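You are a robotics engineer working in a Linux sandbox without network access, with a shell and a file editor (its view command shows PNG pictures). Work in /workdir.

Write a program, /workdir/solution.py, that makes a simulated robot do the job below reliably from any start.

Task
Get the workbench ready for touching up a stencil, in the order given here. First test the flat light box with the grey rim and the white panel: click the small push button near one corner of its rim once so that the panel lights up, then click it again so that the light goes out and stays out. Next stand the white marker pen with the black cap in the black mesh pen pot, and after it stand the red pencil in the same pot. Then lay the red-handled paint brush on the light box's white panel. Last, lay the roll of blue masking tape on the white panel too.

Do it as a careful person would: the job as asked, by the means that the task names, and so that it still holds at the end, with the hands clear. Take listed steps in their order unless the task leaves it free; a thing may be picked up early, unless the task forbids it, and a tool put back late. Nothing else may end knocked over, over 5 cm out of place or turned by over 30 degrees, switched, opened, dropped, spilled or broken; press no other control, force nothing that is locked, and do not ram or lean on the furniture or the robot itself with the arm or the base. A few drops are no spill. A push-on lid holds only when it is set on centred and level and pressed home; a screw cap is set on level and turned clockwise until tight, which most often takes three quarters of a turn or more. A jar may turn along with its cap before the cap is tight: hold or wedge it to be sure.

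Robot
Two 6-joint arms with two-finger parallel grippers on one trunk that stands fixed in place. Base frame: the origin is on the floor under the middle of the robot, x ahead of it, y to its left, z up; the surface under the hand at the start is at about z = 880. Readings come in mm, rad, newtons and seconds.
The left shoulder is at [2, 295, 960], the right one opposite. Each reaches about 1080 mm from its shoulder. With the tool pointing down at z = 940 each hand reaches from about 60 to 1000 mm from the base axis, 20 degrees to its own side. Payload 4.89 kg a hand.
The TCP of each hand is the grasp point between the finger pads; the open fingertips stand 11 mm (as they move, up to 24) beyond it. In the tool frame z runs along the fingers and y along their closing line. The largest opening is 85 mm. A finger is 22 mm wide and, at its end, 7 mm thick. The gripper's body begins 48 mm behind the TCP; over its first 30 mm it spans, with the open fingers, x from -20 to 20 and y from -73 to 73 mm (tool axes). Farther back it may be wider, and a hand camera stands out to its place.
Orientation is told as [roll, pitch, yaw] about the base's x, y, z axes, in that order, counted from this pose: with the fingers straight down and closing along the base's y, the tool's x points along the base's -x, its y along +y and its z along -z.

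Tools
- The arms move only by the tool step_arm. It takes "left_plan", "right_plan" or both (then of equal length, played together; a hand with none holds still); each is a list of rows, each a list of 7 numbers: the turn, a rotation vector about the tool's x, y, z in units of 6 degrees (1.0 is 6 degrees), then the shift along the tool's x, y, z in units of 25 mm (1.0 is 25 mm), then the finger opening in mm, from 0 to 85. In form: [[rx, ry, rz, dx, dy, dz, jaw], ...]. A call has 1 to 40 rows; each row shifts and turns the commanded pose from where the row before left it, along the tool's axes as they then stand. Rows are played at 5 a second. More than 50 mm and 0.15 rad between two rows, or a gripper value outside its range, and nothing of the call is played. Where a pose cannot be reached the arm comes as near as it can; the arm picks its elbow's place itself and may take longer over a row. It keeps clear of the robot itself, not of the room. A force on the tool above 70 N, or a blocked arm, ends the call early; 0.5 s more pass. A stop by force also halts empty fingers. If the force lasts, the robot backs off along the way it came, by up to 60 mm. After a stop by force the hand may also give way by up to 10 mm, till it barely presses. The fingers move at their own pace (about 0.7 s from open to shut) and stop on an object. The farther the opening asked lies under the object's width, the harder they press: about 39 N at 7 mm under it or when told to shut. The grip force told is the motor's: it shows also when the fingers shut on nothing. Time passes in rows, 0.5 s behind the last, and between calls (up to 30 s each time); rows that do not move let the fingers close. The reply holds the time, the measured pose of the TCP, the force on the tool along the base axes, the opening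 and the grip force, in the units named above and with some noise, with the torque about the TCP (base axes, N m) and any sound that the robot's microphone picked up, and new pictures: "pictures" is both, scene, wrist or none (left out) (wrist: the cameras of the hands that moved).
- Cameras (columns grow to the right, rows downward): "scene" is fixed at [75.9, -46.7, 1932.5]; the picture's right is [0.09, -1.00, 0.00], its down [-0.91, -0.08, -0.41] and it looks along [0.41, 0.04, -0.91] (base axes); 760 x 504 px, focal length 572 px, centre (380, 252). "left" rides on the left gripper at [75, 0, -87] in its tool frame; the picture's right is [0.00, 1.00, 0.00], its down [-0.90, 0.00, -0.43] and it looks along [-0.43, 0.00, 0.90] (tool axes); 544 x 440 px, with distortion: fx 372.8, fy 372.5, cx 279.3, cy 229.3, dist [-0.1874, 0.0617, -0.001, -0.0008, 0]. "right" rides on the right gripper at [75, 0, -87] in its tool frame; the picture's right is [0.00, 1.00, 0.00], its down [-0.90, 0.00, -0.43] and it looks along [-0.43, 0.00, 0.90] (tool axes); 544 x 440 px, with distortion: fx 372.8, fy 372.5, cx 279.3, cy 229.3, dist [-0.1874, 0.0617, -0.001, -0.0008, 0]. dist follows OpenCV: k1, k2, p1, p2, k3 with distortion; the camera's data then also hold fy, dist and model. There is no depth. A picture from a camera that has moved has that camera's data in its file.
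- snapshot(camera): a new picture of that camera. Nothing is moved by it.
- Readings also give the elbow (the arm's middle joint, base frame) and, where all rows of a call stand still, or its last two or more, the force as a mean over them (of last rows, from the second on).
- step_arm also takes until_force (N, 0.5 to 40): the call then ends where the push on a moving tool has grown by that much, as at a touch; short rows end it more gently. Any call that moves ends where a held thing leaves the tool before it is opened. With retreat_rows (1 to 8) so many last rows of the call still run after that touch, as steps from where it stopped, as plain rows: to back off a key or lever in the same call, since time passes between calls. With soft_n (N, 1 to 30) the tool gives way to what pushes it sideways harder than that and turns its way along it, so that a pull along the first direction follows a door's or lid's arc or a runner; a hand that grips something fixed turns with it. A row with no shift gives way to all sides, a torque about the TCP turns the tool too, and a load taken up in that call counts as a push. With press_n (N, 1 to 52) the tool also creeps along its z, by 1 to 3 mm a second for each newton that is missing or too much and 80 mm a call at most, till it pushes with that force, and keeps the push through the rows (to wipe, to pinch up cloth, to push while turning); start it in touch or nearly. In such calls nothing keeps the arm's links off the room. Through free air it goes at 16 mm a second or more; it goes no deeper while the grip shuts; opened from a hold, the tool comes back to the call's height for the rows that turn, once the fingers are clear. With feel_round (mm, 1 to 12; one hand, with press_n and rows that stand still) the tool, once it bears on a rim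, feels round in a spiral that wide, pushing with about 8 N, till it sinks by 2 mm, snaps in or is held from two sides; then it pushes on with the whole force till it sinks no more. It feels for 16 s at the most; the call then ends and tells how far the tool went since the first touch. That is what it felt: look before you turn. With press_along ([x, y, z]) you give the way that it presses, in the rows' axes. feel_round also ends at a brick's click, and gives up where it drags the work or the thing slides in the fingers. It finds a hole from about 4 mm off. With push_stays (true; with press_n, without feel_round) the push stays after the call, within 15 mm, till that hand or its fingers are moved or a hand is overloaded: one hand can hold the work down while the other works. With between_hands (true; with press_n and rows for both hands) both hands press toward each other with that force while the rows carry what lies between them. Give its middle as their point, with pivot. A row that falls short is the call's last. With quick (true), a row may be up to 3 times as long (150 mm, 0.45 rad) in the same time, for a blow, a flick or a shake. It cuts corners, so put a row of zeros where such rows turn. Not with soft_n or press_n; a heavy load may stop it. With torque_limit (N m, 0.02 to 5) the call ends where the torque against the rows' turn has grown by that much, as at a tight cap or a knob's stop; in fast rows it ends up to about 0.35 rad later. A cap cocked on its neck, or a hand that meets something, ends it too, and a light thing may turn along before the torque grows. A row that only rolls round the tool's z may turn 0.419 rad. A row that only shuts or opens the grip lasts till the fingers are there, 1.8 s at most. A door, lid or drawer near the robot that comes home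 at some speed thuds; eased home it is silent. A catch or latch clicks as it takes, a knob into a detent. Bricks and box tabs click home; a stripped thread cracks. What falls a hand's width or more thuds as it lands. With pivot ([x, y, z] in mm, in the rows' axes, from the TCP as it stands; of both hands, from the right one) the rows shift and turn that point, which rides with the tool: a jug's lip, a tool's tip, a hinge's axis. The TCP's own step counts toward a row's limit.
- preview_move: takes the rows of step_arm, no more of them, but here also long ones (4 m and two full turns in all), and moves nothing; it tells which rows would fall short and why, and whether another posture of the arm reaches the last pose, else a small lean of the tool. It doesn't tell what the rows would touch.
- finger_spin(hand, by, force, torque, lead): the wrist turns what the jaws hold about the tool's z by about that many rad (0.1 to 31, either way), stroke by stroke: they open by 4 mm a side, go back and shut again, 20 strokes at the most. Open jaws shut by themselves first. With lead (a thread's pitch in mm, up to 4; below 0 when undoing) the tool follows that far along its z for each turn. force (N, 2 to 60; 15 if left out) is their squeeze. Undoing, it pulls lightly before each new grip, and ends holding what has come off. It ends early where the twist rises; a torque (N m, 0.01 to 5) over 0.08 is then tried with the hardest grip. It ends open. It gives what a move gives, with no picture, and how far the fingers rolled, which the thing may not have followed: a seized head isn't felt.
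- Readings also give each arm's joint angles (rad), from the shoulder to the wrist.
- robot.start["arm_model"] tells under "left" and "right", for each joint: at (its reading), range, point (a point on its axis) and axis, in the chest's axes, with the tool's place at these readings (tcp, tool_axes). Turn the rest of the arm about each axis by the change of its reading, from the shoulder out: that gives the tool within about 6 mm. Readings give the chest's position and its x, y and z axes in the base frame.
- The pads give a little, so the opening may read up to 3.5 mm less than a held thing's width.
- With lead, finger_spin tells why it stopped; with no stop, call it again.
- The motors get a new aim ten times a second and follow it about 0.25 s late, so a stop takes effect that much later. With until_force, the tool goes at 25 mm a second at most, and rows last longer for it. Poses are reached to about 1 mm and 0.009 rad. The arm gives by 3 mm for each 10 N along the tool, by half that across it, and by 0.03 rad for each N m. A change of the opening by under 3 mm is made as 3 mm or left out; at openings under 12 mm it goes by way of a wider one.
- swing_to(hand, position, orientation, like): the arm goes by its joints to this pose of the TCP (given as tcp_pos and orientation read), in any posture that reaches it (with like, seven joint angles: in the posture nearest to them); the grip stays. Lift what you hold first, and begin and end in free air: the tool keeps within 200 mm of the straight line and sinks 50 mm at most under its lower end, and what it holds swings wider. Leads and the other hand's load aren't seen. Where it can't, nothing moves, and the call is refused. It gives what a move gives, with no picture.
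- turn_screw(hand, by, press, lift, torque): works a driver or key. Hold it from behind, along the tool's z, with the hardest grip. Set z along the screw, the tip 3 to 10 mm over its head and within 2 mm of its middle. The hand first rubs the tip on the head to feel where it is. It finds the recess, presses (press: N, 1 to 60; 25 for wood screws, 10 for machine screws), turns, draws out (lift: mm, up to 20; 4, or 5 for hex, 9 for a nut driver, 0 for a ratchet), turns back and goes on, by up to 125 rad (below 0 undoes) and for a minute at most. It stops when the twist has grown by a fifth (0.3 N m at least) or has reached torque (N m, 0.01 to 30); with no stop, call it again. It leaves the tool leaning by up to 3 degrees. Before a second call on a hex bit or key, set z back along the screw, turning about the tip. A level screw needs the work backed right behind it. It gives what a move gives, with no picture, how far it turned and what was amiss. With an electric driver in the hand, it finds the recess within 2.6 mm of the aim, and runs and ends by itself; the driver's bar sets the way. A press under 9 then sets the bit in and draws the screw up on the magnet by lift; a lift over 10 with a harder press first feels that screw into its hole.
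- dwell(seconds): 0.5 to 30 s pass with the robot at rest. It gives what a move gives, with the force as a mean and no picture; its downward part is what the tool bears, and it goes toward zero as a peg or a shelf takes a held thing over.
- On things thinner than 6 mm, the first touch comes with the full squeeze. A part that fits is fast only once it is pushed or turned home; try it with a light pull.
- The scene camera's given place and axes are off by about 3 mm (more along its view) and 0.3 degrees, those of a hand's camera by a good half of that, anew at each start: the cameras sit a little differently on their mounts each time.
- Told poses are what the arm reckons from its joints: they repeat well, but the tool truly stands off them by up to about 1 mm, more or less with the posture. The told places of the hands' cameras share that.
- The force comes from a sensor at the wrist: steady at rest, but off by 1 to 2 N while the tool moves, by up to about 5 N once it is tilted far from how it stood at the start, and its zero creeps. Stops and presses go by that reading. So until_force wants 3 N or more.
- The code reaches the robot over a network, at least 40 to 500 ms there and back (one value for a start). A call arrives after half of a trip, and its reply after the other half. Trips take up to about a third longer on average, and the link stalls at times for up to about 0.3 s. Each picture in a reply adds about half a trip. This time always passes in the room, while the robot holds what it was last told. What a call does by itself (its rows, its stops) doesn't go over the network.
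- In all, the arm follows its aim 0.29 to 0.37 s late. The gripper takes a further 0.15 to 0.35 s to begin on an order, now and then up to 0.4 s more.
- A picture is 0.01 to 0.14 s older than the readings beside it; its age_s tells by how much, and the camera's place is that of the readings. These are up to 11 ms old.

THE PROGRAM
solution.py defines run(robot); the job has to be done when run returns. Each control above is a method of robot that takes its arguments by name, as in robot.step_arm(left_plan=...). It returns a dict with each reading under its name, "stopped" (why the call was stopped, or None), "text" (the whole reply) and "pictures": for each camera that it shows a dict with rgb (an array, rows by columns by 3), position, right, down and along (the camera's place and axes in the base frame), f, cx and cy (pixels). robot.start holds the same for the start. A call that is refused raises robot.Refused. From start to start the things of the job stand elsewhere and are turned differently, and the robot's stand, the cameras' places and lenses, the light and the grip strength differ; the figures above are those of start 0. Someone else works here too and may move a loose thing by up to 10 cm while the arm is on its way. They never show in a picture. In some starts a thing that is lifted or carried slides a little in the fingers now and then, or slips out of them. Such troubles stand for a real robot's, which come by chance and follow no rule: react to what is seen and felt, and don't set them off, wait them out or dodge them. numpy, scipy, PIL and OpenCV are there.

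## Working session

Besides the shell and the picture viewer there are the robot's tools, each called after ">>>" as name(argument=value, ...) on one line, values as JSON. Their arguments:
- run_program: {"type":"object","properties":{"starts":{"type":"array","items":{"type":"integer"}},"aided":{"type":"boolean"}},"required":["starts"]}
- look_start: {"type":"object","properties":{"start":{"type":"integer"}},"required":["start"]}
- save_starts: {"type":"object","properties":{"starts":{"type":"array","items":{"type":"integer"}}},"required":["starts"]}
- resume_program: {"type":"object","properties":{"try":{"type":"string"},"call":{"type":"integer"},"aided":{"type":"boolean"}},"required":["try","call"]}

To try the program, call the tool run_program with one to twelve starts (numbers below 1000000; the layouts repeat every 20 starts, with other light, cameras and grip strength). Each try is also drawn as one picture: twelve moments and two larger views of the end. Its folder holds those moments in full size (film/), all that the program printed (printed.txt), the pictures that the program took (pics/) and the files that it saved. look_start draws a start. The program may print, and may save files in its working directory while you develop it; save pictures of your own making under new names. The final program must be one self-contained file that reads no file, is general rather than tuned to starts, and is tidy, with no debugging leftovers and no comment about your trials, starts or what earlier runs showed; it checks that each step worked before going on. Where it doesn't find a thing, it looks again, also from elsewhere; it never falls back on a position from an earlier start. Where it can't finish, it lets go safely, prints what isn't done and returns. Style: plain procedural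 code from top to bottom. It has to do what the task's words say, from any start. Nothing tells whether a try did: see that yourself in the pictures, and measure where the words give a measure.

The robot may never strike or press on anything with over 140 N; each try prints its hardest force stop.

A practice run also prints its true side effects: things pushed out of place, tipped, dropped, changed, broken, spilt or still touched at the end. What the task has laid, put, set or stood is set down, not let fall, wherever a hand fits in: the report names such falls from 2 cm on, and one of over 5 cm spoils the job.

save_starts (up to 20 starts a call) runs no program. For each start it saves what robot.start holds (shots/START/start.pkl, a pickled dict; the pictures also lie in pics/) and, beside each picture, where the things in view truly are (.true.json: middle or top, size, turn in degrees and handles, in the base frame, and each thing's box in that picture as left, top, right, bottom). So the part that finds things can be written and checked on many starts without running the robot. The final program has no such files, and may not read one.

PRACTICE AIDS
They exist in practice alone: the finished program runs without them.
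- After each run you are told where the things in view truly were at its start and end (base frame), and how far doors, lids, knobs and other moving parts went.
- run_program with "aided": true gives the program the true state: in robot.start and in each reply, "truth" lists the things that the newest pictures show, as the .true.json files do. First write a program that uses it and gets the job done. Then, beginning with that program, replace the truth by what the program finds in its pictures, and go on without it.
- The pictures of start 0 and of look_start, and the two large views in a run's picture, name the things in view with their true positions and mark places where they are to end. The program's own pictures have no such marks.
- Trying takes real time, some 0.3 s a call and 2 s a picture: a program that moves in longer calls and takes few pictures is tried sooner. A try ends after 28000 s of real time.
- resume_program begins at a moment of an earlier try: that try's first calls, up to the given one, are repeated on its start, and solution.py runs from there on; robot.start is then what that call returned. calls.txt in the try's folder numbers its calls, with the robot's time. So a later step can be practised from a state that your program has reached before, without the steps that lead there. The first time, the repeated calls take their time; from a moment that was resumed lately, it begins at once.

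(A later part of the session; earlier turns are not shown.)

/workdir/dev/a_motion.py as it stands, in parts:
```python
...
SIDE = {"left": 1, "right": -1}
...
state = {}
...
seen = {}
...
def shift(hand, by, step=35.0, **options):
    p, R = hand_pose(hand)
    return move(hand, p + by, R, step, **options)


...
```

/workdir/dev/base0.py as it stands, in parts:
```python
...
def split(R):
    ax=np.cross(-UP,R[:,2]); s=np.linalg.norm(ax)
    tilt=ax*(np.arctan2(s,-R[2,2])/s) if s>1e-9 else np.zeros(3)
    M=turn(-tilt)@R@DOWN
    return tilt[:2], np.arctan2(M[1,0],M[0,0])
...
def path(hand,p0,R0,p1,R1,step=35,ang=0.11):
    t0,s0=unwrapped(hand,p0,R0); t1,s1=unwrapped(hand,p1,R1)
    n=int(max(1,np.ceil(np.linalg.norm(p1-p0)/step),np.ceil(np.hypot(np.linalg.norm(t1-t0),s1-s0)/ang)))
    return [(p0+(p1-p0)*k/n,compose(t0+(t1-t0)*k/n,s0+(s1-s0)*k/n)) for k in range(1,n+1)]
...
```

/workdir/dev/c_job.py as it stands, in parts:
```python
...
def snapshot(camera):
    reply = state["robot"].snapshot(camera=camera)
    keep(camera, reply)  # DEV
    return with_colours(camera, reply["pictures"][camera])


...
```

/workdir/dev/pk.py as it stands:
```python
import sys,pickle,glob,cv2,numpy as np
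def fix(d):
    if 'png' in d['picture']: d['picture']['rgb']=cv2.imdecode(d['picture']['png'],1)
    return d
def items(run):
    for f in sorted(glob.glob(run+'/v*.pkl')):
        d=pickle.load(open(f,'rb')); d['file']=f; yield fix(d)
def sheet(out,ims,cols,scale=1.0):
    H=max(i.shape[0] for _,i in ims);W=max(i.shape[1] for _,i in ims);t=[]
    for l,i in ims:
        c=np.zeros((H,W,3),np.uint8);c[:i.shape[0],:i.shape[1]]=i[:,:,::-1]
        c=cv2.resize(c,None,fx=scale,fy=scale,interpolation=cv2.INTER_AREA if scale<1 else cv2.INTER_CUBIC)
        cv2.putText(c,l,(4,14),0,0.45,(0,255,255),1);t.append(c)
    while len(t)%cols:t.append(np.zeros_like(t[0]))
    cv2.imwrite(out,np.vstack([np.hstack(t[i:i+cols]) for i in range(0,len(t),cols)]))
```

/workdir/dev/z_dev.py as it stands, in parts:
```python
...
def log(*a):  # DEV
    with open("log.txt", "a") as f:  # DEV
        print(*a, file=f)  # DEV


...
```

```bash
cd /workdir && cat dev/c_job.py
```

```text
# ---------------------------------------------------------------- looking

def snapshot(camera):
    reply = state["robot"].snapshot(camera=camera)
    keep(camera, reply)  # DEV
    return with_colours(camera, reply["pictures"][camera])


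def note(name, fit, rough=False):
    """Keeps a thing's pose; a rough one only if the thing has moved. Pens in the pot go with the pot."""
    if name in seen:
        moved = (fit[0] - seen[name][0]) * [1, 1, 0]
        if rough and np.linalg.norm(moved) < 16 and (name == "tape" or abs(fit[1] @ seen[name][1]) > 0.995):
            return
        for pen in state["standing"] if name == "pot" else ():
            seen[pen] = (seen[pen][0] + moved, seen[pen][1])
    seen[name] = fit


def lying():
    """The things that are neither in the pot nor in a hand."""
    busy = state["standing"] + [held["name"] for held in state["held"].values() if held]
    return [name for name in THINGS if name not in busy]


def survey(view):
    """Notes what a picture of the scene camera shows; gives the names of those things."""
    found = []
    for name in lying():
        fit = find(view, name)
        report("scene", name, fit)  # DEV
        if fit:
            note(name, fit, rough=True)
            found.append(name)
    return found


def look(hand, name, near, reach):
    """Looks for a thing with a hand's camera, and places its neighbours better; tells whether it shows."""
    view = snapshot(hand)
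    fit = find(view, name, near, reach)
    report(hand, name, fit)  # DEV
    if fit:
        note(name, fit, rough=name in ("box", "iron"))
        for neighbour in lying():
            if neighbour in seen and neighbour not in (name, "box", "iron"):
                closer = find(view, neighbour, seen[neighbour][0], 20)
                if closer and np.linalg.norm((closer[0] - seen[neighbour][0])[:2]) < 15:
                    report(hand, neighbour, closer)  # DEV
                    note(neighbour, closer)
    return fit is not None


def aim_camera(hand, target, distance, tilts, tried=(), across=None):
    """Takes an empty hand to where its camera sees `target`, from another side than the rays in `tried`.

    With `across`, it looks partly along that direction. Gives the ray, or None.
    """
    state["jaw"][hand] = 85
    room, options = surroundings(hand, 85), []
    for rank, tilt in enumerate(np.radians(tilts)):
        for azimuth in np.radians(np.arange(0, 360, 15)):
            R = leaning(azimuth, tilt)
            ray = R @ CAMERA_RAY
            p = target - R @ CAMERA - distance * ray
            side_on = 0.55 if across is None else abs(ray @ across)
            if side_on > 0.3 and all(ray @ old < 0.97 for old in tried) and (gap := clearance(room, [(p, R)])) > 15:
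                merit = min(gap, 50) + 60 * min(side_on, 0.55) - 8 * rank - 5 * spin_needed(hand, p, R)
                options.append((merit, p, R, ray))
    for _, p, R, ray in sorted(options, key=lambda option: -option[0])[:3]:
        if travel(hand, p, R):
            return ray
    return None


def look_from_above(name, spot):
    """Brings the nearer hand, or else the other, over a spot and looks there for a thing."""
    for hand in sorted(SIDE, key=lambda hand: -SIDE[hand] * (spot[1] - 60)):
        if park(other(hand)) and aim_camera(hand, spot, 480 if name == "box" else 330, (0, -15, 20, 35)) is not None:
            return look(hand, name, spot, 260)
    return False


def clear_view():
    for hand in SIDE:
        park(hand)
    return snapshot("scene")


def locate(name):
    """Finds a thing with the scene camera, or else by going over the bench with the hands' cameras."""
    if name in survey(clear_view()):
        return True
    spots = [seen.pop(name)[0]] if name in seen else []
    spots += [np.array([x, y, BENCH]) for x in (330.0, 600.0) for y in (-60.0, -330.0, 220.0)]
    return any(look_from_above(name, spot) for spot in spots) or name in survey(clear_view())


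def stands_in_pot(name, hand, tried=()):
    """Looks into the pot with a hand's camera, from up to three sides, for a pen that stands there."""
    tried = list(tried)
    for attempt in range(3):
        if attempt or not tried:
            park(other(hand))
            ray = aim_camera(hand, np.array([*seen["pot"][0][:2], POT_RIM - 20]), 300, (10, 25, 0), tried)
            if ray is None:
                break
            tried.append(ray)
        view = snapshot(hand)
        pot = find(view, "pot", seen["pot"][0], 120)
        report(hand, "pot", pot)  # DEV
        if pot:
            note("pot", pot)
            fit = find_standing(view, name)
            report(hand, name, fit, "standing")  # DEV
            if fit:
                seen[name] = fit
                state["standing"] = [pen for pen in PENS if pen == name or pen in state["standing"]]
                return True
    return False


# ---------------------------------------------------------------- the light

def button_place():
    return seen["box"][0] + flat_axes(seen["box"][1]) @ BUTTON


def choose_press():
    """A hand, tool axes and the fingertip's point in the tool frame for pressing the button, or None."""
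    button, options = button_place(), []
    for hand in SIDE:
        room = surroundings(hand, 0, ["box"])
        for tilt in np.radians([0, 12, 24]):
            for azimuth in np.radians([0, 30, 60]):
                R, tip = leaning(azimuth, tilt), np.array([9.0 * np.sign(tilt), 0, fingertip(0)])
                p = button - R @ tip
                if clearance(room, [(p + [15, side, 80], R) for side in (-15, 15)]) > -15:
                    options.append((min(clearance(room, [(p, R)]), 10) - 20 * tilt - 3 * azimuth, hand, R, tip))
    return max(options, key=lambda option: option[0])[1:] if options else None


def sight_button(hand, R, tip):
    """Goes over the button and places the box by it: the view from there, or None."""
    state["jaw"][hand] = 0
    for _ in range(3):
        expected = button_place()
        if not travel(hand, expected - R @ tip + 70 * UP, R):
            return None
        view = snapshot(hand)
        fit = find(view, "button", expected, 45)
        report(hand, "button", fit)  # DEV
        if not fit:
            return None
        seen["box"] = (seen["box"][0] + (fit[0] - expected) * [1, 1, 0], seen["box"][1])
        if np.linalg.norm((fit[0] - expected)[:2]) < 12:
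            return view
    return None


def glow(view):
    """How much brighter the panel is than what lies round it; the camera's exposure cancels out."""
    points = grid(button_place()[:2] - 140, button_place()[:2] + 50, 4.0).reshape(-1, 3) + BOX_TOP * UP
    levels = colour_at(view, BRIGHT, points)
    panel, around = levels[within(points, PANEL, -8)], levels[within(points, PANEL, 60) & ~within(points, PANEL, 8)]
    return np.nanmedian(panel) / np.nanmedian(around)


def click(hand, R, tip, force):
    """Presses the button with up to this force and lets it go; tells whether a click was heard."""
    touch = button_place() - R @ tip
    if move(hand, touch + 8 * UP, R, step=5, until_force=6):
        heard = False
    else:
        move(hand, touch - (4 + 0.35 * force) * UP, R, step=1 + force / 40, until_force=force)
        heard = "click" in state["now"]["text"]
    move(hand, touch + 70 * UP, R, step=12)
    return heard


def test_light():
    """Clicks the light on and off again, judging each click by the panel's glow."""
    force, unlit = 6.0, None
    for _ in range(4):
        plan = locate("box") and choose_press()
        view = plan and sight_button(*plan)
        for _ in range(8):
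            if not view:
                break
            unlit = unlit or glow(view)
            lit = glow(view) > 1.22 * unlit
            log("glow", round(float(glow(view)), 2), lit)  # DEV
            state["was lit"] |= lit
            if state["was lit"] and not lit:
                return True
            heard = click(*plan, force)
            view = sight_button(*plan)
            if view and not heard and lit == (glow(view) > 1.22 * unlit):
                force = min(2 * force, 40.0)
    return False


# ---------------------------------------------------------------- picking up

def grasps(name):
    """Yields ways to take a thing: (cost, TCP, tool axes, width at the grip)."""
    middle, direction = seen[name]
    if name == "tape":
        for angle in np.radians(np.arange(0, 360, 15)):
            along = unit(np.cross(direction, heading(angle)))
            out = np.cross(along, direction)
            p = middle + out * (TAPE_OUTER + TAPE_INNER) / 2 + direction * (TAPE_WIDTH / 2 - 20 + fingertip(20))
            # Whatever props up the roll's high side must not get between the fingers.
            for camera_side in (along, -along):
                yield 70 * out[2], p, tool_axes(camera_side, -direction), TAPE_OUTER - TAPE_INNER
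    elif name == "brush":
        for cost, place, width in ((0, 32, 51), (8, -70, 29)):
            for flip, camera_side in ((0, direction), (2, -direction)):
                p = middle + place * direction
                p[2] = ground(p) + 1.5 + fingertip(width)
                yield cost + flip, p, tool_axes(camera_side, -UP), width
    else:
        # A pen is taken near its top end, with the fingers leaning toward the end that will be its foot.
        length, width, _ = SIZE[name]
        for flip, foot in zip((5, 0) if name == "marker" else (0, 2), (direction, -direction)):
            for tilt in (10, 20, 25, 30, 35, 40):
                for deeper in (0, 6):
                    R = leaning(np.arctan2(-foot[1], -foot[0]), -np.radians(tilt))
                    corner = middle - foot * (length / 2 - deeper - (22 if name == "marker" else 30))
                    corner[2] = ground(corner) + 1
                    yield flip + abs(tilt - 30) / 5 + deeper / 3, corner - R @ [-11, 0, fingertip(width)], R, width


def choose_grasp(name):
    """The best way to take a thing: (hand, TCP, tool axes, width, opening), or None."""
    options = []
    for hand in SIDE:
        here, axes = hand_pose(hand)
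        for extra, tight in ((20, 0), (12, 7)):
            for cost, p, R, width in grasps(name):
                room = surroundings(hand, width + extra, [name] + ["box"] * int(ground(p) > BENCH))
                gap = clearance(room, [(p - back * R[:, 2], R) for back in (0, 20, 50, 100)])
                cost += tight + 3 * (hand == ("right" if name == "tape" else "left")) + 2 * angle_between(axes, R)
                cost += 3 * (np.linalg.norm(here - p) > 160)
                cost += 10 * sum(np.linalg.norm(p - old) < 25 and old_hand == hand for old_hand, old in state["missed"])
                if gap > 1:
                    options.append((min(gap, 14) - cost, hand, p, R, width, width + extra))
            if options and max(option[0] for option in options) > 0:
                break
    return max(options, key=lambda option: option[0])[1:] if options else None


def hold(hand, name, middle, direction):
    """Keeps how a thing sits in a hand, in the tool frame."""
    p, R = hand_pose(hand)
    state["held"][hand] = {**(state["held"][hand] or {"from": (p, R), "width": state["now"][hand + "_opening"]}),
                           "name": name, "middle": R.T @ (middle - p), "direction": R.T @ direction,
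                           "shape": placed(body(name, middle, direction), -R.T @ p, R.T)}


def holding(hand):
    """Tells whether the hand still has its thing, and forgets one that it has lost."""
    if state["held"][hand] and state["now"]["stopped"]:
        play(hand, [hand_pose(hand)] * 4)
    if state["held"][hand] and state["now"][hand + "_opening"] < 0.3 * state["held"][hand]["width"]:
        log("LOST", state["held"][hand]["name"])  # DEV
        state["held"][hand] = None
    return state["held"][hand] is not None


def let_go(hand, back=70.0):
    """Opens the fingers and draws the hand back along them."""
    set_jaw(hand, min(85.0, state["now"][hand + "_opening"] + 22))
    state["held"][hand] = None
    shift(hand, -back * hand_pose(hand)[1][:, 2], step=15)


def put_back(hand):
    """Sets a held thing down where it was taken, or else right where the hand is."""
    p, R = state["held"][hand]["from"]
    travel(hand, p + 35 * UP, R)
    if holding(hand):
        shift(hand, (BENCH + 5 - hand_pose(hand)[0][2]) * UP, step=3, until_force=6)
        let_go(hand)


def close_in(hand, name, p, R, width):
    """Goes from above a thing down to it and lifts it a little, unless it has moved meanwhile."""
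    middle, direction = seen[name]
    if move(hand, p - 8 * R[:, 2], R, step=5, until_force=6):
        return False
    fit = find(snapshot(hand), name, middle, 30)
    report(hand, name, fit, "low")  # DEV
    if not fit or (np.abs(R.T @ (fit[0] - middle)) > [10, 6, 10]).any() or abs(fit[1] @ direction) < 0.99:
        return False
    move(hand, p, R, step=2, until_force=4)
    if name == "pencil":
        shift(hand, -5 * UP, step=0.8, until_force=3)
        shift(hand, 0.6 * UP)
    order = state["jaw"][hand]
    set_jaw(hand, 0)
    if not 0.6 * width < state["now"][hand + "_opening"] < width + 5:
        set_jaw(hand, order)
        return False
    if name in SIZE:
        # The closing fingers have lined the thing up with themselves.
        side = R[:, 1]
        middle, direction = middle - side * (side @ (middle - p)), unit(direction - side * (side @ direction))
    hold(hand, name, middle, direction)
    at = hand_pose(hand)[0]
    snagged = shift(hand, 30 * UP, step=5, until_force=8)
    if holding(hand) and snagged:
        move(hand, at, R, step=3, until_force=6)
        set_jaw(hand, order)
        state["held"][hand] = None
    return holding(hand)


def pick(name):
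    """Takes up a thing that has been located: the hand that holds it, or None."""
    sighted = None
    for _ in range(7):
        plan = choose_grasp(name)
        if not plan:
            if sighted or not look_from_above(name, seen[name][0]):
                return None
            sighted = "from above"
            continue
        hand, p, R, width, opening = plan
        log("grasp", name, hand, p.round(1), R[:, 2].round(2), R[:, 0].round(2), opening)  # DEV
        above = p - 100 * R[:, 2]
        state["jaw"][hand] = opening
        if sighted == hand and is_at(hand, above, R, 15, 0.15):
            if not move(hand, above, R, step=8) and close_in(hand, name, p, R, width):
                del seen[name]
                spy(hand, "lifted")  # DEV
                return hand
            state["missed"].append((hand, p))
            move(hand, above, R, step=15)
        elif not (park(other(hand)) and travel(hand, above, R)):
            state["missed"].append((hand, p))
            return None
        if not look(hand, name, seen[name][0], 130):
            return None
        sighted = hand
    return None


# ---------------------------------------------------------------- standing a pen in the pot

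def hover_height():
    """How far above its place in the pot a pen has to be to pass over all that is there."""
    return 150.0 if state["standing"] else 125.0


def choose_release(hand, blocked):
    """The pose in which the held pen stands in the pot, leaning a little away from the hand, or None."""
    held = state["held"][hand]
    length, width, _ = SIZE[held["name"]]
    down = held["direction"] * np.sign(held["direction"] @ held["middle"])
    foot = held["middle"] + down * length / 2
    floor = np.array([*seen["pot"][0][:2], POT_FLOOR])
    full, empty = surroundings(hand, width, ["pot"], loaded=True), surroundings(hand, width + 22, ["pot"])
    offsets = [np.zeros(3)] + [radius * heading(angle) for radius in ((9, 17) if state["standing"] else (6,))
                               for angle in np.radians(np.arange(0, 360, 45))]
    options = []
    for azimuth in np.radians(np.arange(0, 360, 15)):
        R = leaning(azimuth, np.arctan2(down[0], down[2]) - np.radians(12))
        if clearance(empty, [(floor - R @ foot + hover_height() * UP, R)]) < 5:
            continue
        for offset in offsets:
            p = floor + offset - R @ foot
            gap = min(clearance(full, [(p + rise * UP, R) for rise in (14, 45, 75, 95, hover_height())]),
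                      clearance(empty, [(p - back * R[:, 2], R) for back in (0, 35, 70)]) + 4)
            cost = 3 * spin_needed(hand, p, R) + 0.1 * np.linalg.norm(offset) + 0.01 * np.linalg.norm(p - hand_pose(hand)[0])
            cost += 8 * sum(np.linalg.norm(p - old) < 10 for old in blocked)
            if gap > 0:
                options.append((min(gap, 16) - cost, p, R, gap))
    log("release", max(options, key=lambda option: option[0])[1::2] if options else None)  # DEV
    return max(options, key=lambda option: option[0])[1:3] if options else None


def check_from_side(hand, tried):
    """Has the free hand's camera place the pot, what stands in it, and the pen that hangs over it."""
    watcher, name = other(hand), state["held"][hand]["name"]
    for attempt in range(3):
        if attempt or not tried:
            target = np.array([*seen["pot"][0][:2], POT_RIM + 25])
            ray = aim_camera(watcher, target, 390, (25, 10, 38), tried, across=hand_pose(hand)[1][:, 1])
            if ray is None:
                break
            tried.append(ray)
        view = snapshot(watcher)
        if not holding(hand):
            break
        pot, pen = find(view, "pot", seen["pot"][0], 130), None
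        report(watcher, "pot", pot)  # DEV
        if pot:
            note("pot", pot)
            for standing in state["standing"]:
                seen[standing] = find_standing(view, standing) or seen[standing]
                report(watcher, standing, seen[standing], "standing")  # DEV
            pen = find_held(view, hand)
            report(watcher, name, pen, "held")  # DEV
        if pen:
            hold(hand, name, *pen)
            return True
    return False


def stand(name, hand):
    """Lowers the held pen into the pot till it touches the floor, and lets it go there."""
    tried, blocked, checked = [], [], False
    for _ in range(8):
        plan = holding(hand) and choose_release(hand, blocked)
        if not plan:
            break
        p, R = plan
        over = p + hover_height() * UP
        if checked and is_at(hand, over, R, 30, 0.3):
            if not move(hand, over, R, step=8) and not move(hand, p + 30 * UP, R, step=5, until_force=4):
                move(hand, p - 12 * UP, R, step=1.5, until_force=3)
            if not holding(hand):
                break
            pot = find(snapshot(other(hand)), "pot", seen["pot"][0], 20)
            report(other(hand), "pot", pot, "in %.1f" % (hand_pose(hand)[0][2] - p[2]))  # DEV
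            if hand_pose(hand)[0][2] < p[2] + 35 and pot and np.linalg.norm((pot[0] - seen["pot"][0])[:2]) < 12:
                let_go(hand)
                return stands_in_pot(name, other(hand), tried)
            blocked.append(p)
            move(hand, over, R, step=8)
        elif not travel(hand, over, R):
            blocked.append(p)
            if not (holding(hand) and park(other(hand))):
                break
            tried, checked = [], False
            continue
        checked = holding(hand) and check_from_side(hand, tried)
        if not checked:
            break
    return False


# ---------------------------------------------------------------- laying a thing on the panel

def on_panel(name):
    middle, direction = seen[name]
    return bool(within(body(name, middle, direction)[:, :3], PANEL, -5).all()) and middle[2] < BOX_TOP + 25


def choose_spot(hand, blocked):
    """The pose in which the held thing lies flat on a free part of the panel, or None."""
    held = state["held"][hand]
    centre, axes = seen["box"][0], flat_axes(seen["box"][1])
    # The brush goes to the right front, which leaves the left for the tape.
    liked = np.array([20.0, 95.0, 0.0] if held["name"] == "tape" else [-55.0, -45.0, 0.0])
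    room, options = surroundings(hand, state["now"][hand + "_opening"] + 22, ["box"], loaded=True), []
    for azimuth in np.radians(np.arange(0, 360, 30)):
        R = axes @ leaning(azimuth, 0.0)
        for place in [liked, *grid((-60, -100), (60, 101), 50).reshape(-1, 3)]:
            p = centre + axes @ place - R @ held["middle"]
            shape = placed(held["shape"], p, R)
            p[2] += BOX_TOP - (shape[:, 2] - shape[:, 3]).min()
            if within(shape[:, :3], PANEL, -24).all() and (gap := clearance(room, [(p + k * UP, R) for k in (0, 100)])) > 5:
                cost = 4 * spin_needed(hand, p, R) + 0.1 * np.linalg.norm(place - liked)
                cost += 20 * sum(np.linalg.norm(p - old) < 40 for old in blocked)
                options.append((min(gap, 20) - cost, p, R))
    return max(options, key=lambda option: option[0])[1:] if options else None


def lay(name, hand):
    """Lowers the held thing till the panel bears it, lets it go and sees that it lies there."""
    blocked = []
    for _ in range(4):
        plan = holding(hand) and choose_spot(hand, blocked)
        if not plan:
            break
        p, R = plan
        blocked.append(p)
        if not travel(hand, p + 35 * UP, R):
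            continue
        spy(hand, "over box")  # DEV
        touched = move(hand, p - 10 * UP, R, step=2, until_force=4)
        if holding(hand) and hand_pose(hand)[0][2] > p[2] + 5:
            # A thing that has swung in the fingers touches early, and is pressed level.
            touched = move(hand, p - 10 * UP, R, step=2, until_force=9)
        if not holding(hand):
            break
        log("laid at", round(hand_pose(hand)[0][2] - p[2], 1))  # DEV
        if touched and hand_pose(hand)[0][2] < p[2] + 22:
            expected = p + R @ state["held"][hand]["middle"]
            let_go(hand, back=100.0)
            return look(hand, name, expected, 60) and on_panel(name)
        move(hand, p + 35 * UP, R, step=8)
        survey(snapshot("scene"))
    return False


# ---------------------------------------------------------------- the job

def bring(name):
    """Gets one thing to where it belongs, beginning anew if it is missed, moved or lost."""
    state["missed"] = []
    for attempt in range(6):
        found = name in survey(clear_view())
        if name in PENS and "pot" not in seen and not locate("pot"):
            return False
        if name in PENS and attempt and not found and any(stands_in_pot(name, hand) for hand in SIDE):
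            return True
        if not found and not locate(name):
            return False
        hand = pick(name)
        if hand and (stand if name in PENS else lay)(name, hand):
            return True
        if hand and holding(hand):
            park(other(hand))
            put_back(hand)
    return False


def still_in_place(name, shown):
    if name in PENS:
        return any(stands_in_pot(name, hand) for hand in SIDE)
    return (name in shown or locate(name)) and on_panel(name)


def run(robot):
    seen.clear()
    state.update({"robot": robot, "now": robot.start, "jaw": dict.fromkeys(SIDE, 85.0), "held": dict.fromkeys(SIDE),
                  "tint": dict.fromkeys(["scene", *SIDE], np.ones(3)), "standing": [], "missed": [], "was lit": False})
    todo = {"light": "test the light box", "marker": "stand the marker in the pot", "pencil": "stand the pencil in the pot",
            "brush": "lay the brush on the panel", "tape": "lay the tape on the panel"}
    steps = dict(todo)
    try:
        box = find(with_colours("scene", robot.start["pictures"]["scene"]), "box")
        if box:
            note("box", box)
        for name in steps:
            log("STEP", name)  # DEV
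            if not (test_light() if name == "light" else bring(name)):
                break
            del todo[name]
        if not todo:
            log("STEP final")  # DEV
            shown = survey(clear_view())
            for name in ("marker", "pencil", "brush", "tape"):
                if not still_in_place(name, shown):
                    state["standing"] = [pen for pen in state["standing"] if pen != name]
                    if not bring(name):
                        todo[name] = steps[name]
    except robot.Refused as refusal:
        print("The robot refused a call:", refusal)
    for hand in SIDE:
        if holding(hand):
            put_back(hand)
        park(hand)
    print("Not done: " + "; ".join(todo.values()) + "." if todo else "All steps are done.")
```

```bash
cd /workdir && cat dev/z_dev.py dev/build.sh dev/lg.sh dev/rep.py; ls runs
```

```text
TRUE = {"marker": "black marker", "pencil": "pencil", "brush": "paint brush", "tape": "masking tape", "pot": "pen pot", "box": "light box top", "iron": "iron", "button": "light box power button"}  # DEV


def trace(hand, goal):  # DEV
    now = state["now"]  # DEV
    p, R = hand_pose(hand)  # DEV
    heard = [l for l in now["text"].split("\n") if l.startswith("heard")]  # DEV
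    log("  t%.0f" % now["time"], hand[0], p.round(1), "err", (p - goal[0]).round(1), "F", now[hand + "_wrist_force"], "jaw", now[hand + "_opening"], now[hand + "_grasp_force"], *heard, (now["stopped"] or "")[:110])  # DEV


def log(*a):  # DEV
    with open("log.txt", "a") as f:  # DEV
        print(*a, file=f)  # DEV


def keep(camera, reply):  # DEV
    import pickle  # DEV
    state["n"] = state.get("n", 0) + 1  # DEV
    state["T"] = {t["name"]: t for t in reply.get("truth") or []}  # DEV
    picture = dict(reply["pictures"][camera])  # DEV
    picture["png"] = cv2.imencode(".png", picture.pop("rgb"))[1]  # DEV
    pickle.dump(dict(camera=camera, picture=picture, truth=state["T"], now={k: v for k, v in state["now"].items() if k not in ("pictures", "truth")}, seen=dict(seen), state={k: state[k] for k in ("held", "tint", "standing", "jaw")}), open("v%03d.pkl" % state["n"], "wb"))  # DEV
    log("PIC", state["n"], camera)  # DEV


def report(camera, name, fit, tag=""):  # DEV
    t, error = state.get("T", {}).get(TRUE[name]), ""  # DEV
    if t and fit:  # DEV
        c = np.array(t["top"]) + [9, 0, 0] if name == "box" else np.array(t["centre"], float)  # DEV
        error = "ERR %s tilt %s/%.0f" % ((fit[0] - c - (4 * fit[1] if name == "marker" else 0)).round(0)[:2 if name in ("pot", "iron") else 3], t.get("tilt"), np.degrees(np.arccos(abs(fit[1][2]))))  # DEV
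    log("    see", camera, name, tag, state.get("fit"), fit and (fit[0].round(0).tolist(), fit[1].round(2).tolist()), error)  # DEV


def spy(hand, tag):  # DEV
    if "truth" not in state["robot"].start or not state["held"][hand]:  # DEV
        return  # DEV
    snapshot(hand)  # DEV
    held, (p, R) = state["held"][hand], hand_pose(hand)  # DEV
    t = state["T"].get(TRUE[held["name"]])  # DEV
    log("SPY", tag, held["name"], t and ((R.T @ (np.array(t["centre"]) - p) - held["middle"]).round(1), t.get("tilt")))  # DEV
#!/bin/bash
cd /workdir
if [ "$1" = final ]; then cat dev/a_motion.py dev/b_vision.py dev/c_job.py | grep -v '# DEV$' > solution.py
else cat dev/a_motion.py dev/b_vision.py dev/c_job.py dev/z_dev.py > solution.py; fi
python3 -c "import ast;ast.parse(open('solution.py').read())" && wc -l solution.py
#!/bin/bash
# lg.sh run from_pattern to_pattern
sed -n "/$2/,/$3/p" /workdir/runs/$1/log.txt | grep -v 'see scene' | sed 's/\.0\b//g; s/  */ /g; s/, /,/g' | cut -c1-${4:-150}
import sys,time,pickle; sys.path.insert(0,'/workdir/dev')
from pk import fix,sheet,items
import os
exec(open('/workdir/solution.py').read()); exec(open('/workdir/dev/ov.py').read())
def log(*a): print(*a)
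def load(f):
    d=fix(pickle.load(open(f,'rb'))); seen.clear(); seen.update(d['seen']); state.update(d['state']); state['now']=d['now']; state['missed']=[]; state['T']=d['truth']
    return with_colours(d['camera'],d['picture'])
002_start0
003_start0
004_start1
004_start10
004_start13
004_start18
004_start3
004_start5
004_start7
004_start8
005_start18
006_start1
006_start18
007_start1
007_start18
```

```bash
cd /workdir && dev/lg.sh 007_start18 'STEP tape' 'STEP final' 170; ls runs/007_start18 runs/007_start18/pics | head -100
```

```text
STEP tape
 route right 13 26.8 [60,89] 1130
 t222 r [ 420.5 -344.8 1130.3] err [0.5 0.2 0.3] F [-0.2,0.3,-0.7] jaw 73.1 0.1 
PIC 31 scene
grasp tape left [225.4 255.6 914.4] [-0. -0. -1.] [-1. 0. 0.] 38
 route left 7 8.4 [44,92] 1114
 t227 l [ 225.7 256.3 1014.5] err [0.3 0.7 0.1] F [0.2,0.1,0.1] jaw 38.4 0 
PIC 32 left
 see left tape (1,0.9) ([223,209,907],[0.03,-0.24,0.97]) ERR [-1. 1. 1.] tilt 14/14
grasp tape left [210.7 160.6 912.4] [-0.03 0.24 -0.97] [-0.96 0.26 0.1 ] 38
 route left 4 24.8 [63,45] 1013
 t229 l [ 213.4 135.4 1009.6] err [-0.7 -1.3 0.2] F [-0.1,-0.6,0.1] jaw 38.4 0.1 
PIC 33 left
 see left tape (1,0.95) ([223,208,907],[0.03,-0.26,0.96]) ERR [-1. -0. 1.] tilt 14/15
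grasp tape left [210.9 159.8 911.2] [-0.03 0.26 -0.96] [-0.96 0.26 0.1 ] 38
 t230 l [ 214.4 133.6 1008. ] err [0.4 0.2 0.4] F [0.3,-0.5,0.1] jaw 38.4 0 
 t235 l [211.1 158.6 918. ] err [-0.1 0.9 -1. ] F [0,-1,0.4] jaw 38.4 0.1 
PIC 34 left
 see left tape low (1,0.55) ([223,208,907],[0.02,-0.24,0.97]) ERR [-1. 0. 1.] tilt 14/14
 t237 l [210.9 159.8 911.1] err [-0. 0. -0.1] F [0.2,-1.1,0.3] jaw 38.4 0 
 t239 l [210.7 159.5 911.1] err [-0.2 -0.3 0. ] F [-1.8,-1.7,1.5] jaw 19.7 27 
 t241 l [209.6 160.2 940.4] err [-1.1 0.7 -0.7] F [-4.3,4,-1.4] jaw 19.7 26.7 
PIC 35 left
SPY lifted tape (array([ 0.1,-1.6,-0.9]),16)
 route left 35 3.3 [32,35] 1030
 t251 l [615.9 -64.4 968.1] err [-2.4 -7.7 2.3] F [-0.3,0.1,-0.6] jaw 19 26.7 
 t252 l [618.1 -57.6 966.4] err [-0.2 -0.9 0.6] F [-0.3,-0.3,-0.8] jaw 19 26.5 
PIC 36 left
SPY over box tape (array([ 0.3,-1.8,1.3]),3)
 t256 l [618.5 -57.2 932.3] err [ 0.2 -0.5 11.5] F [0,-0.2,-0.4] jaw 19 26.7 stopped in row 20 (left hand): the force on the tool changed by as much as was asked; the com
 t258 l [618.5 -57.2 932.7] err [0. 0. 0.4] F [-0.3,0.1,0.1] jaw 19 27.3 
laid at 1.9
 t260 l [618.6 -57.2 932.7] err [0.1 0. 0. ] F [-0.1,0.1,0.2] jaw 41.5 0 
 t262 l [ 618.1 -57.1 1032.9] err [-0.8 0.4 0.2] F [0.1,-0.3,-0.4] jaw 41.5 0.1 
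PIC 37 left
 see left tape (1,0.95) ([617,-11,915],[-0.01,-0,1]) ERR [-1. 1. 1.] tilt 0/1
STEP final
runs/007_start18:
calls.txt
film
film.png
log.txt
pics
printed.txt
solution.py
v001.pkl
v002.pkl
v003.pkl
v004.pkl
v005.pkl
v006.pkl
v007.pkl
v008.pkl
v009.pkl
v010.pkl
v011.pkl
v012.pkl
v013.pkl
v014.pkl
v015.pkl
v016.pkl
v017.pkl
v018.pkl
v019.pkl
v020.pkl
v021.pkl
v022.pkl
v023.pkl
v024.pkl
v025.pkl
v026.pkl
v027.pkl
v028.pkl
v029.pkl
v030.pkl
v031.pkl
v032.pkl
v033.pkl
v034.pkl
v035.pkl
v036.pkl
v037.pkl
v038.pkl
v039.pkl
v040.pkl

runs/007_start18/pics:
000_left.json
000_left.png
000_right.json
000_right.png
000_scene.json
000_scene.png
003_scene.json
003_scene.png
006_left.json
006_left.png
012_left.json
012_left.png
019_left.json
019_left.png
022_scene.json
022_scene.png
025_right.json
025_right.png
029_right.json
029_right.png
034_right.json
034_right.png
038_left.json
038_left.png
045_left.json
045_left.png
049_left.json
049_left.png
053_scene.json
053_scene.png
056_right.json
056_right.png
060_right.json
060_right.png
062_right.json
062_right.png
065_scene.json
065_scene.png
068_right.json
068_right.png
071_right.json
071_right.png
079_right.json
079_right.png
083_left.json
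083_left.png
085_left.json
085_left.png
087_left.json
087_left.png
```

```bash
cd /workdir && cat dev/pk.py dev/ov.py; cat runs/007_start18/printed.txt | head -20
```

```text
import sys,pickle,glob,cv2,numpy as np
def fix(d):
    if 'png' in d['picture']: d['picture']['rgb']=cv2.imdecode(d['picture']['png'],1)
    return d
def items(run):
    for f in sorted(glob.glob(run+'/v*.pkl')):
        d=pickle.load(open(f,'rb')); d['file']=f; yield fix(d)
def sheet(out,ims,cols,scale=1.0):
    H=max(i.shape[0] for _,i in ims);W=max(i.shape[1] for _,i in ims);t=[]
    for l,i in ims:
        c=np.zeros((H,W,3),np.uint8);c[:i.shape[0],:i.shape[1]]=i[:,:,::-1]
        c=cv2.resize(c,None,fx=scale,fy=scale,interpolation=cv2.INTER_AREA if scale<1 else cv2.INTER_CUBIC)
        cv2.putText(c,l,(4,14),0,0.45,(0,255,255),1);t.append(c)
    while len(t)%cols:t.append(np.zeros_like(t[0]))
    cv2.imwrite(out,np.vstack([np.hstack(t[i:i+cols]) for i in range(0,len(t),cols)]))
def overlay(view,name,fit,im=None,col=(255,0,255)):
    if im is None: im=view['rgb'].copy()
    m,d=fit[:2]; colours,edges=OUTLINES[name]
    if name=='tape': first,third=np.cross([0,1,0],d),d
    else: first,third=d,(view['position']-m if name in PENS else UP)
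    second=np.cross(third,first); A=np.stack([unit(first),unit(second),unit(np.cross(first,second))])
    P=edges[:,:,0].reshape(-1,3)@A+m; c,r,_=project(view,P)
    for x,y in zip(c,r): cv2.circle(im,(int(x*16),int(y*16)),20,col,-1,cv2.LINE_AA,4)
    return im
All steps are done.
```

```bash
cd /workdir && python3 -c "
import sys; sys.path.insert(0,'dev')
from pk import *
ims=[]
for r in ('007_start18','007_start1'):
    L=list(items('runs/'+r))
    for d in L:
        n=int(d['file'][-7:-4])
        if r=='007_start18' and n in (31,32,33,34,35,38): ims.append((r+' %d'%n,d['picture']['rgb']))
sheet('tmp_sheet.png',ims,3,0.8)
"
```

```text
(no output)
```

View /workdir/tmp_sheet.png

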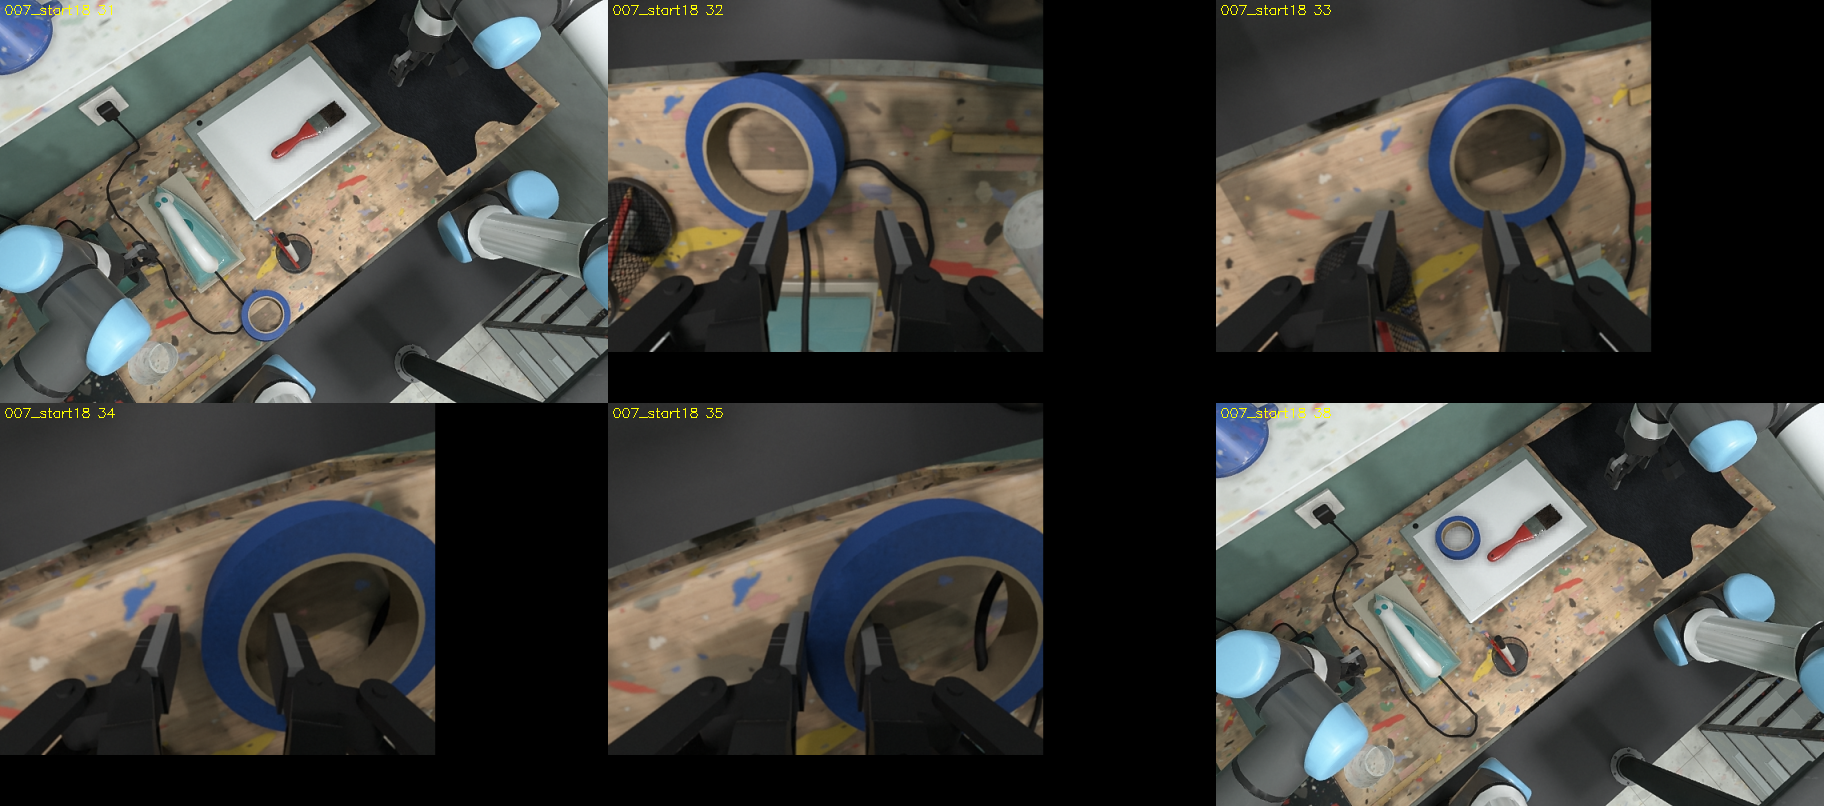

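```bash
cd /workdir && python3 -c "
import sys; sys.path.insert(0,'dev')
from pk import *
ims=[]
for r,ns in (('007_start18',(34,35)),('007_start1',None)):
    L=list(items('runs/'+r))
    if ns is None:
        txt=open('runs/'+r+'/log.txt').read().split('STEP tape')[1]
        import re
        k=[int(x) for x in re.findall(r'PIC (\d+)',txt.split('SPY lifted')[0])]
        ns=k[-2:]
    for d in L:
        n=int(d['file'][-7:-4])
        if n in ns:
            im=d['picture']['rgb'].astype(float); im=np.clip((im/255)**0.6*255,0,255).astype(np.uint8)
            ims.append((r+' %d'%n,im))
sheet('tmp_sheet.png',ims,2,1.4)
"; dev/lg.sh 007_start1 'STEP tape' 'STEP final' 150 | sed -n 5,40p
```

```text
grasp tape left [327.9 156.2 914.4] [-0. -0. -1.] [-1. 0. 0.] 38
 route left 7 59.7 [104,80] 1114
 t218 l [ 327.8 156.1 1013.9] err [-0.1 -0.1 -0.5] F [1.1,-0.7,0.2] jaw 38 0 
PIC 30 left
 see left tape (1,0.9) ([324,107,904],[0.03,-0.25,0.97]) ERR [-0. -1. -2.] tilt 14/14
grasp tape left [323.9 56.9 908.4] [-0.03 0.25 -0.97] [-1. 0. 0.03] 38
 route left 4 30.2 [65,50] 1012
 t221 l [ 327. 32.3 1006. ] err [ 0.3 -0.1 0.7] F [-1,1.3,-0.3] jaw 38 0 
PIC 31 left
 see left tape (1,0.9) ([325,107,903],[0.02,-0.24,0.97]) ERR [ 1. -1. -3.] tilt 14/14
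grasp tape left [324.7 57.8 907.6] [-0.02 0.24 -0.97] [-1. 0. 0.02] 38
 t223 l [ 327.6 34.3 1004.3] err [ 0.9 0. -0.5] F [-0.3,0,0] jaw 38 0.1 
 t228 l [325.6 56. 916. ] err [0.7 0. 0.6] F [0,0.6,-0.2] jaw 38 0 
PIC 32 left
 see left tape low (1,0.45) ([325,108,902],[-0.01,-0.24,0.97]) ERR [ 1. -0. -4.] tilt 14/14
 t230 l [325. 57.2 908.1] err [ 0.3 -0.6 0.5] F [0.2,0.2,0.7] jaw 38 0 
 t233 l [324.9 57.5 907.9] err [-0.1 0.3 -0.2] F [-0.9,0.5,-0.4] jaw 17.2 30 
 t235 l [323.8 57.4 938.3] err [-1.1 -0.1 0.4] F [-4.4,-1.6,-0.9] jaw 16.8 29.7 
PIC 33 left
SPY lifted tape (array([ 0.3,-0.8,-2.2]),14)
 route left 30 7.3 [30,35] 1028
 t244 l [ 696.5 -152. 966.3] err [ 0.1 -0.5 -0.4] F [0.9,-0.3,-0.3] jaw 16.4 30 
PIC 34 left
SPY over box tape (array([ 0.1,-0.9,3.5]),0)
 t249 l [ 697.3 -152.9 935. ] err [ 0.9 -1.4 13.3] F [0.4,-0.2,0.2] jaw 16.4 29.8 stopped in row 20 (left hand): the force on the tool changed by as m
 t251 l [ 697.2 -152.9 935. ] err [-0.1 0. 0. ] F [0.4,-0.5,-0.3] jaw 16.4 30.3 
laid at 3.3
 t253 l [ 697. -152.1 934.9] err [-0.2 0.8 -0.1] F [0.1,-0.5,-0.4] jaw 38.9 0.1 
 t256 l [ 697.2 -152.7 1035.1] err [ 0.5 -0.5 0.2] F [0.5,0,-0.5] jaw 38.9 0 
PIC 35 left
 see left tape (1,0.95) ([721,-114,912],[0,0.01,1]) ERR [-0. -1. -2.] tilt 0/1
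 see left brush (0.98,0.78) ([623,-254,910],[0.02,1,0]) ERR [0. 1. 0.] tilt 0/90
STEP final
```

View /workdir/tmp_sheet.png

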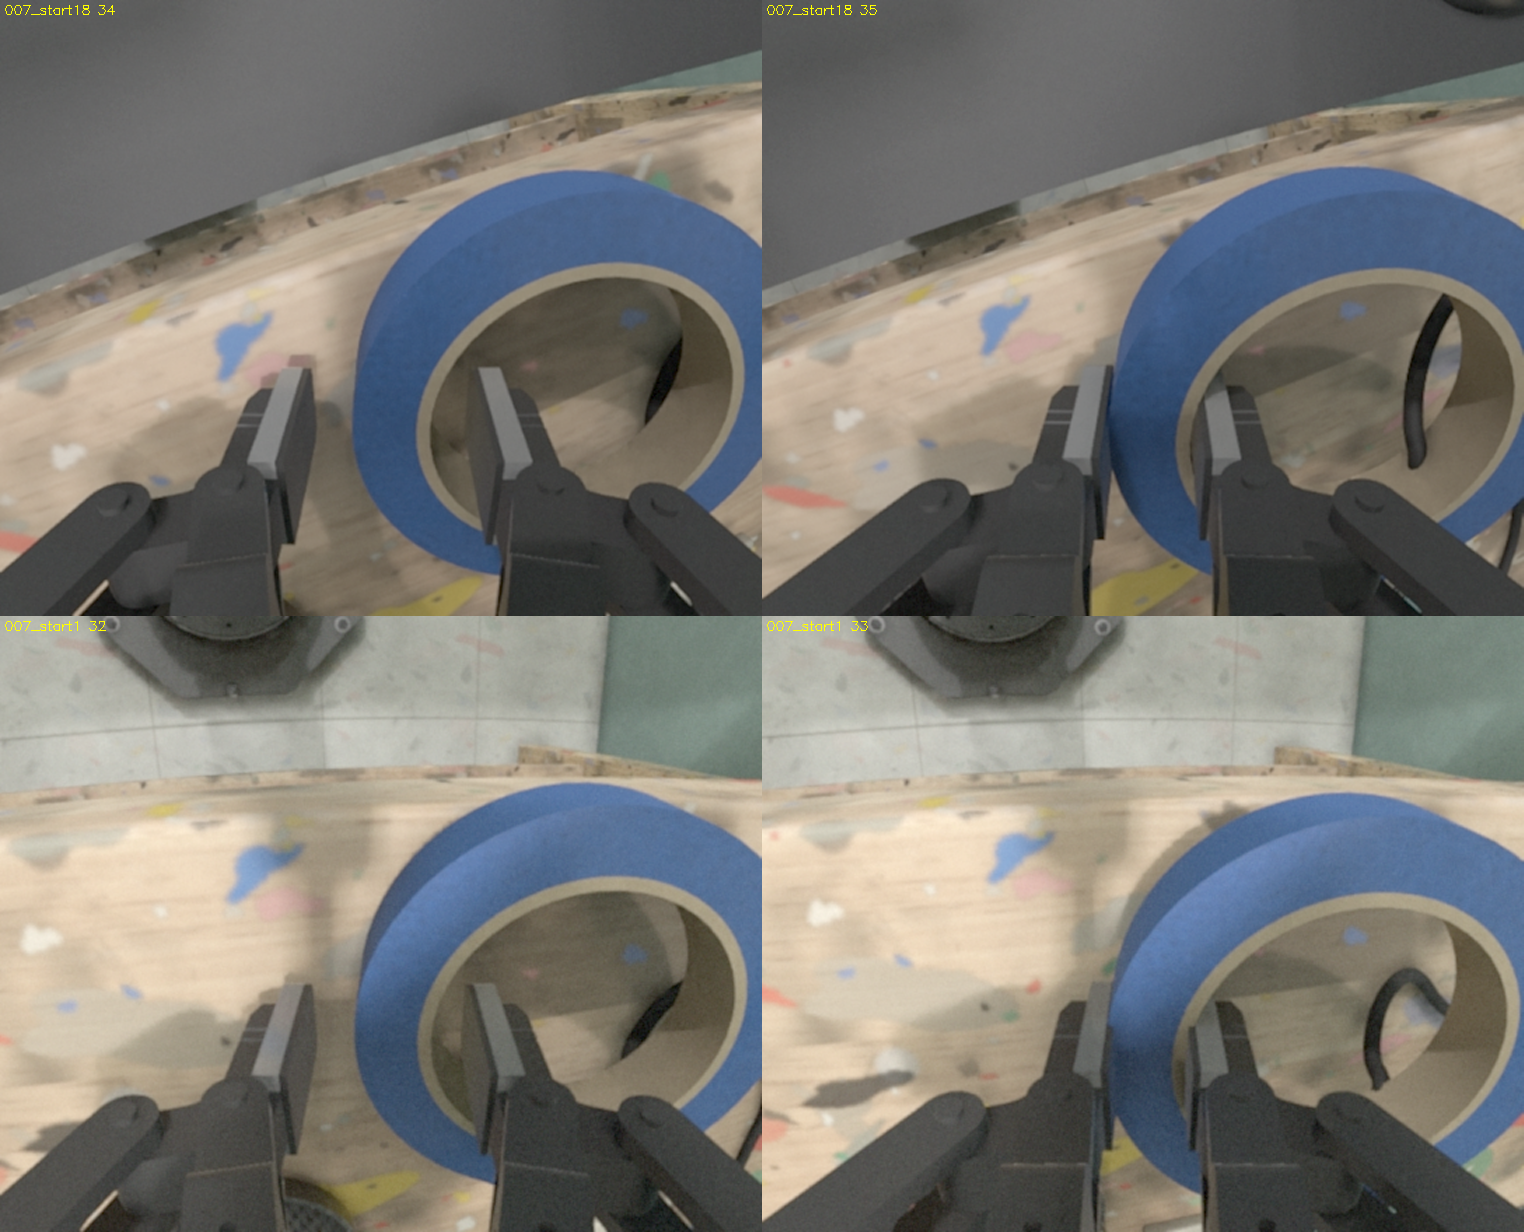

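```bash
cd /workdir && grep -n -E '23[0-9]\.|24[0-9]\.' runs/007_start18/calls.txt | head -20; echo; grep -n -E '22[89]\.|23[0-9]\.' runs/007_start1/calls.txt | head; cat dev/x_tape.py; head -3 runs/007_start1/calls.txt
```

```text
102:102 230.4 s step_arm
103:103 235.0 s step_arm
104:104 235.1 s snapshot
105:105 236.9 s step_arm
106:106 239.2 s step_arm
107:107 241.2 s step_arm
108:108 241.3 s snapshot

100:100 228.1 s snapshot
101:101 230.3 s step_arm
102:102 232.8 s step_arm
103:103 234.9 s step_arm
104:104 235.2 s snapshot


def run(robot):
    seen.clear()
    state.update(robot=robot, now=robot.start, jaw={"left": 85, "right": 85}, load={"left": None, "right": None})
    for hand in SIDE:
        assert park(hand)
    look("scene", list(NAMES))
    m,d=seen["tape"]
    t=np.radians(58); hd=heading(np.radians(80))
    R=tool_axes(-UP,np.sin(t)*hd-np.cos(t)*UP)
    state["jaw"]["right"]=85
    print(travel("right", np.array([*(m-hd*150)[:2],965.]), R))
    look("right",[])
    along=unit(np.cross(d,heading(np.radians(85))))
    along=-heading(0); along=unit(along-d*(along@d))
    wall=m+np.cross(d,along)*47*np.sign(np.cross(d,along)[1])
    p=wall+d*(12.5-20+23.9); Rt=tool_axes(along,-d)
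    state["jaw"]["left"]=40
    assert travel("left",p+70*d,Rt,["tape"])
    move("left",p,Rt,step=5,until_force=5)
    set_jaw("left",0)
    look("right",[])
    for k in range(8):
        shift("left",15*UP,step=3)
        robot.dwell(seconds=1); state["now"]=robot.dwell(seconds=1)
        print(k,state["now"]["left_wrist_force"],state["now"]["left_wrist_torque"],state["now"]["left_opening"])
        look("right",[]); print(state["T"].get("masking tape"),state["T"].get("iron cord",{}).get("corners"))
1 3.4 s step_arm
2 5.3 s step_arm
3 5.6 s snapshot
```

```bash
cd /workdir && cat > dev/x_lift.py <<'EOF'


def run(robot):
    seen.clear()
    state.update({"robot": robot, "now": robot.start, "jaw": {"left": 0.0, "right": 85.0}, "held": dict.fromkeys(SIDE),
                  "tint": dict.fromkeys(["scene", *SIDE], np.ones(3)), "standing": [], "missed": [], "was lit": False})
    for by in MOVES:
        shift("left", np.array(by, float), step=3)
        state["now"] = robot.dwell(seconds=0.6)
        print(by, state["now"]["left_wrist_force"], state["now"]["left_wrist_torque"], state["now"]["left_opening"])
    robot.snapshot(camera="left")
EOF
cat > dev/xb.sh <<'EOF'
#!/bin/bash
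cd /workdir
cat dev/a_motion.py dev/b_vision.py dev/c_job.py dev/z_dev.py $1 > solution.py
echo "$2" >> solution.py
EOF
chmod +x dev/xb.sh; dev/xb.sh dev/x_lift.py "MOVES=[(0,0,10)]*16"
```

```text
(no output)
```

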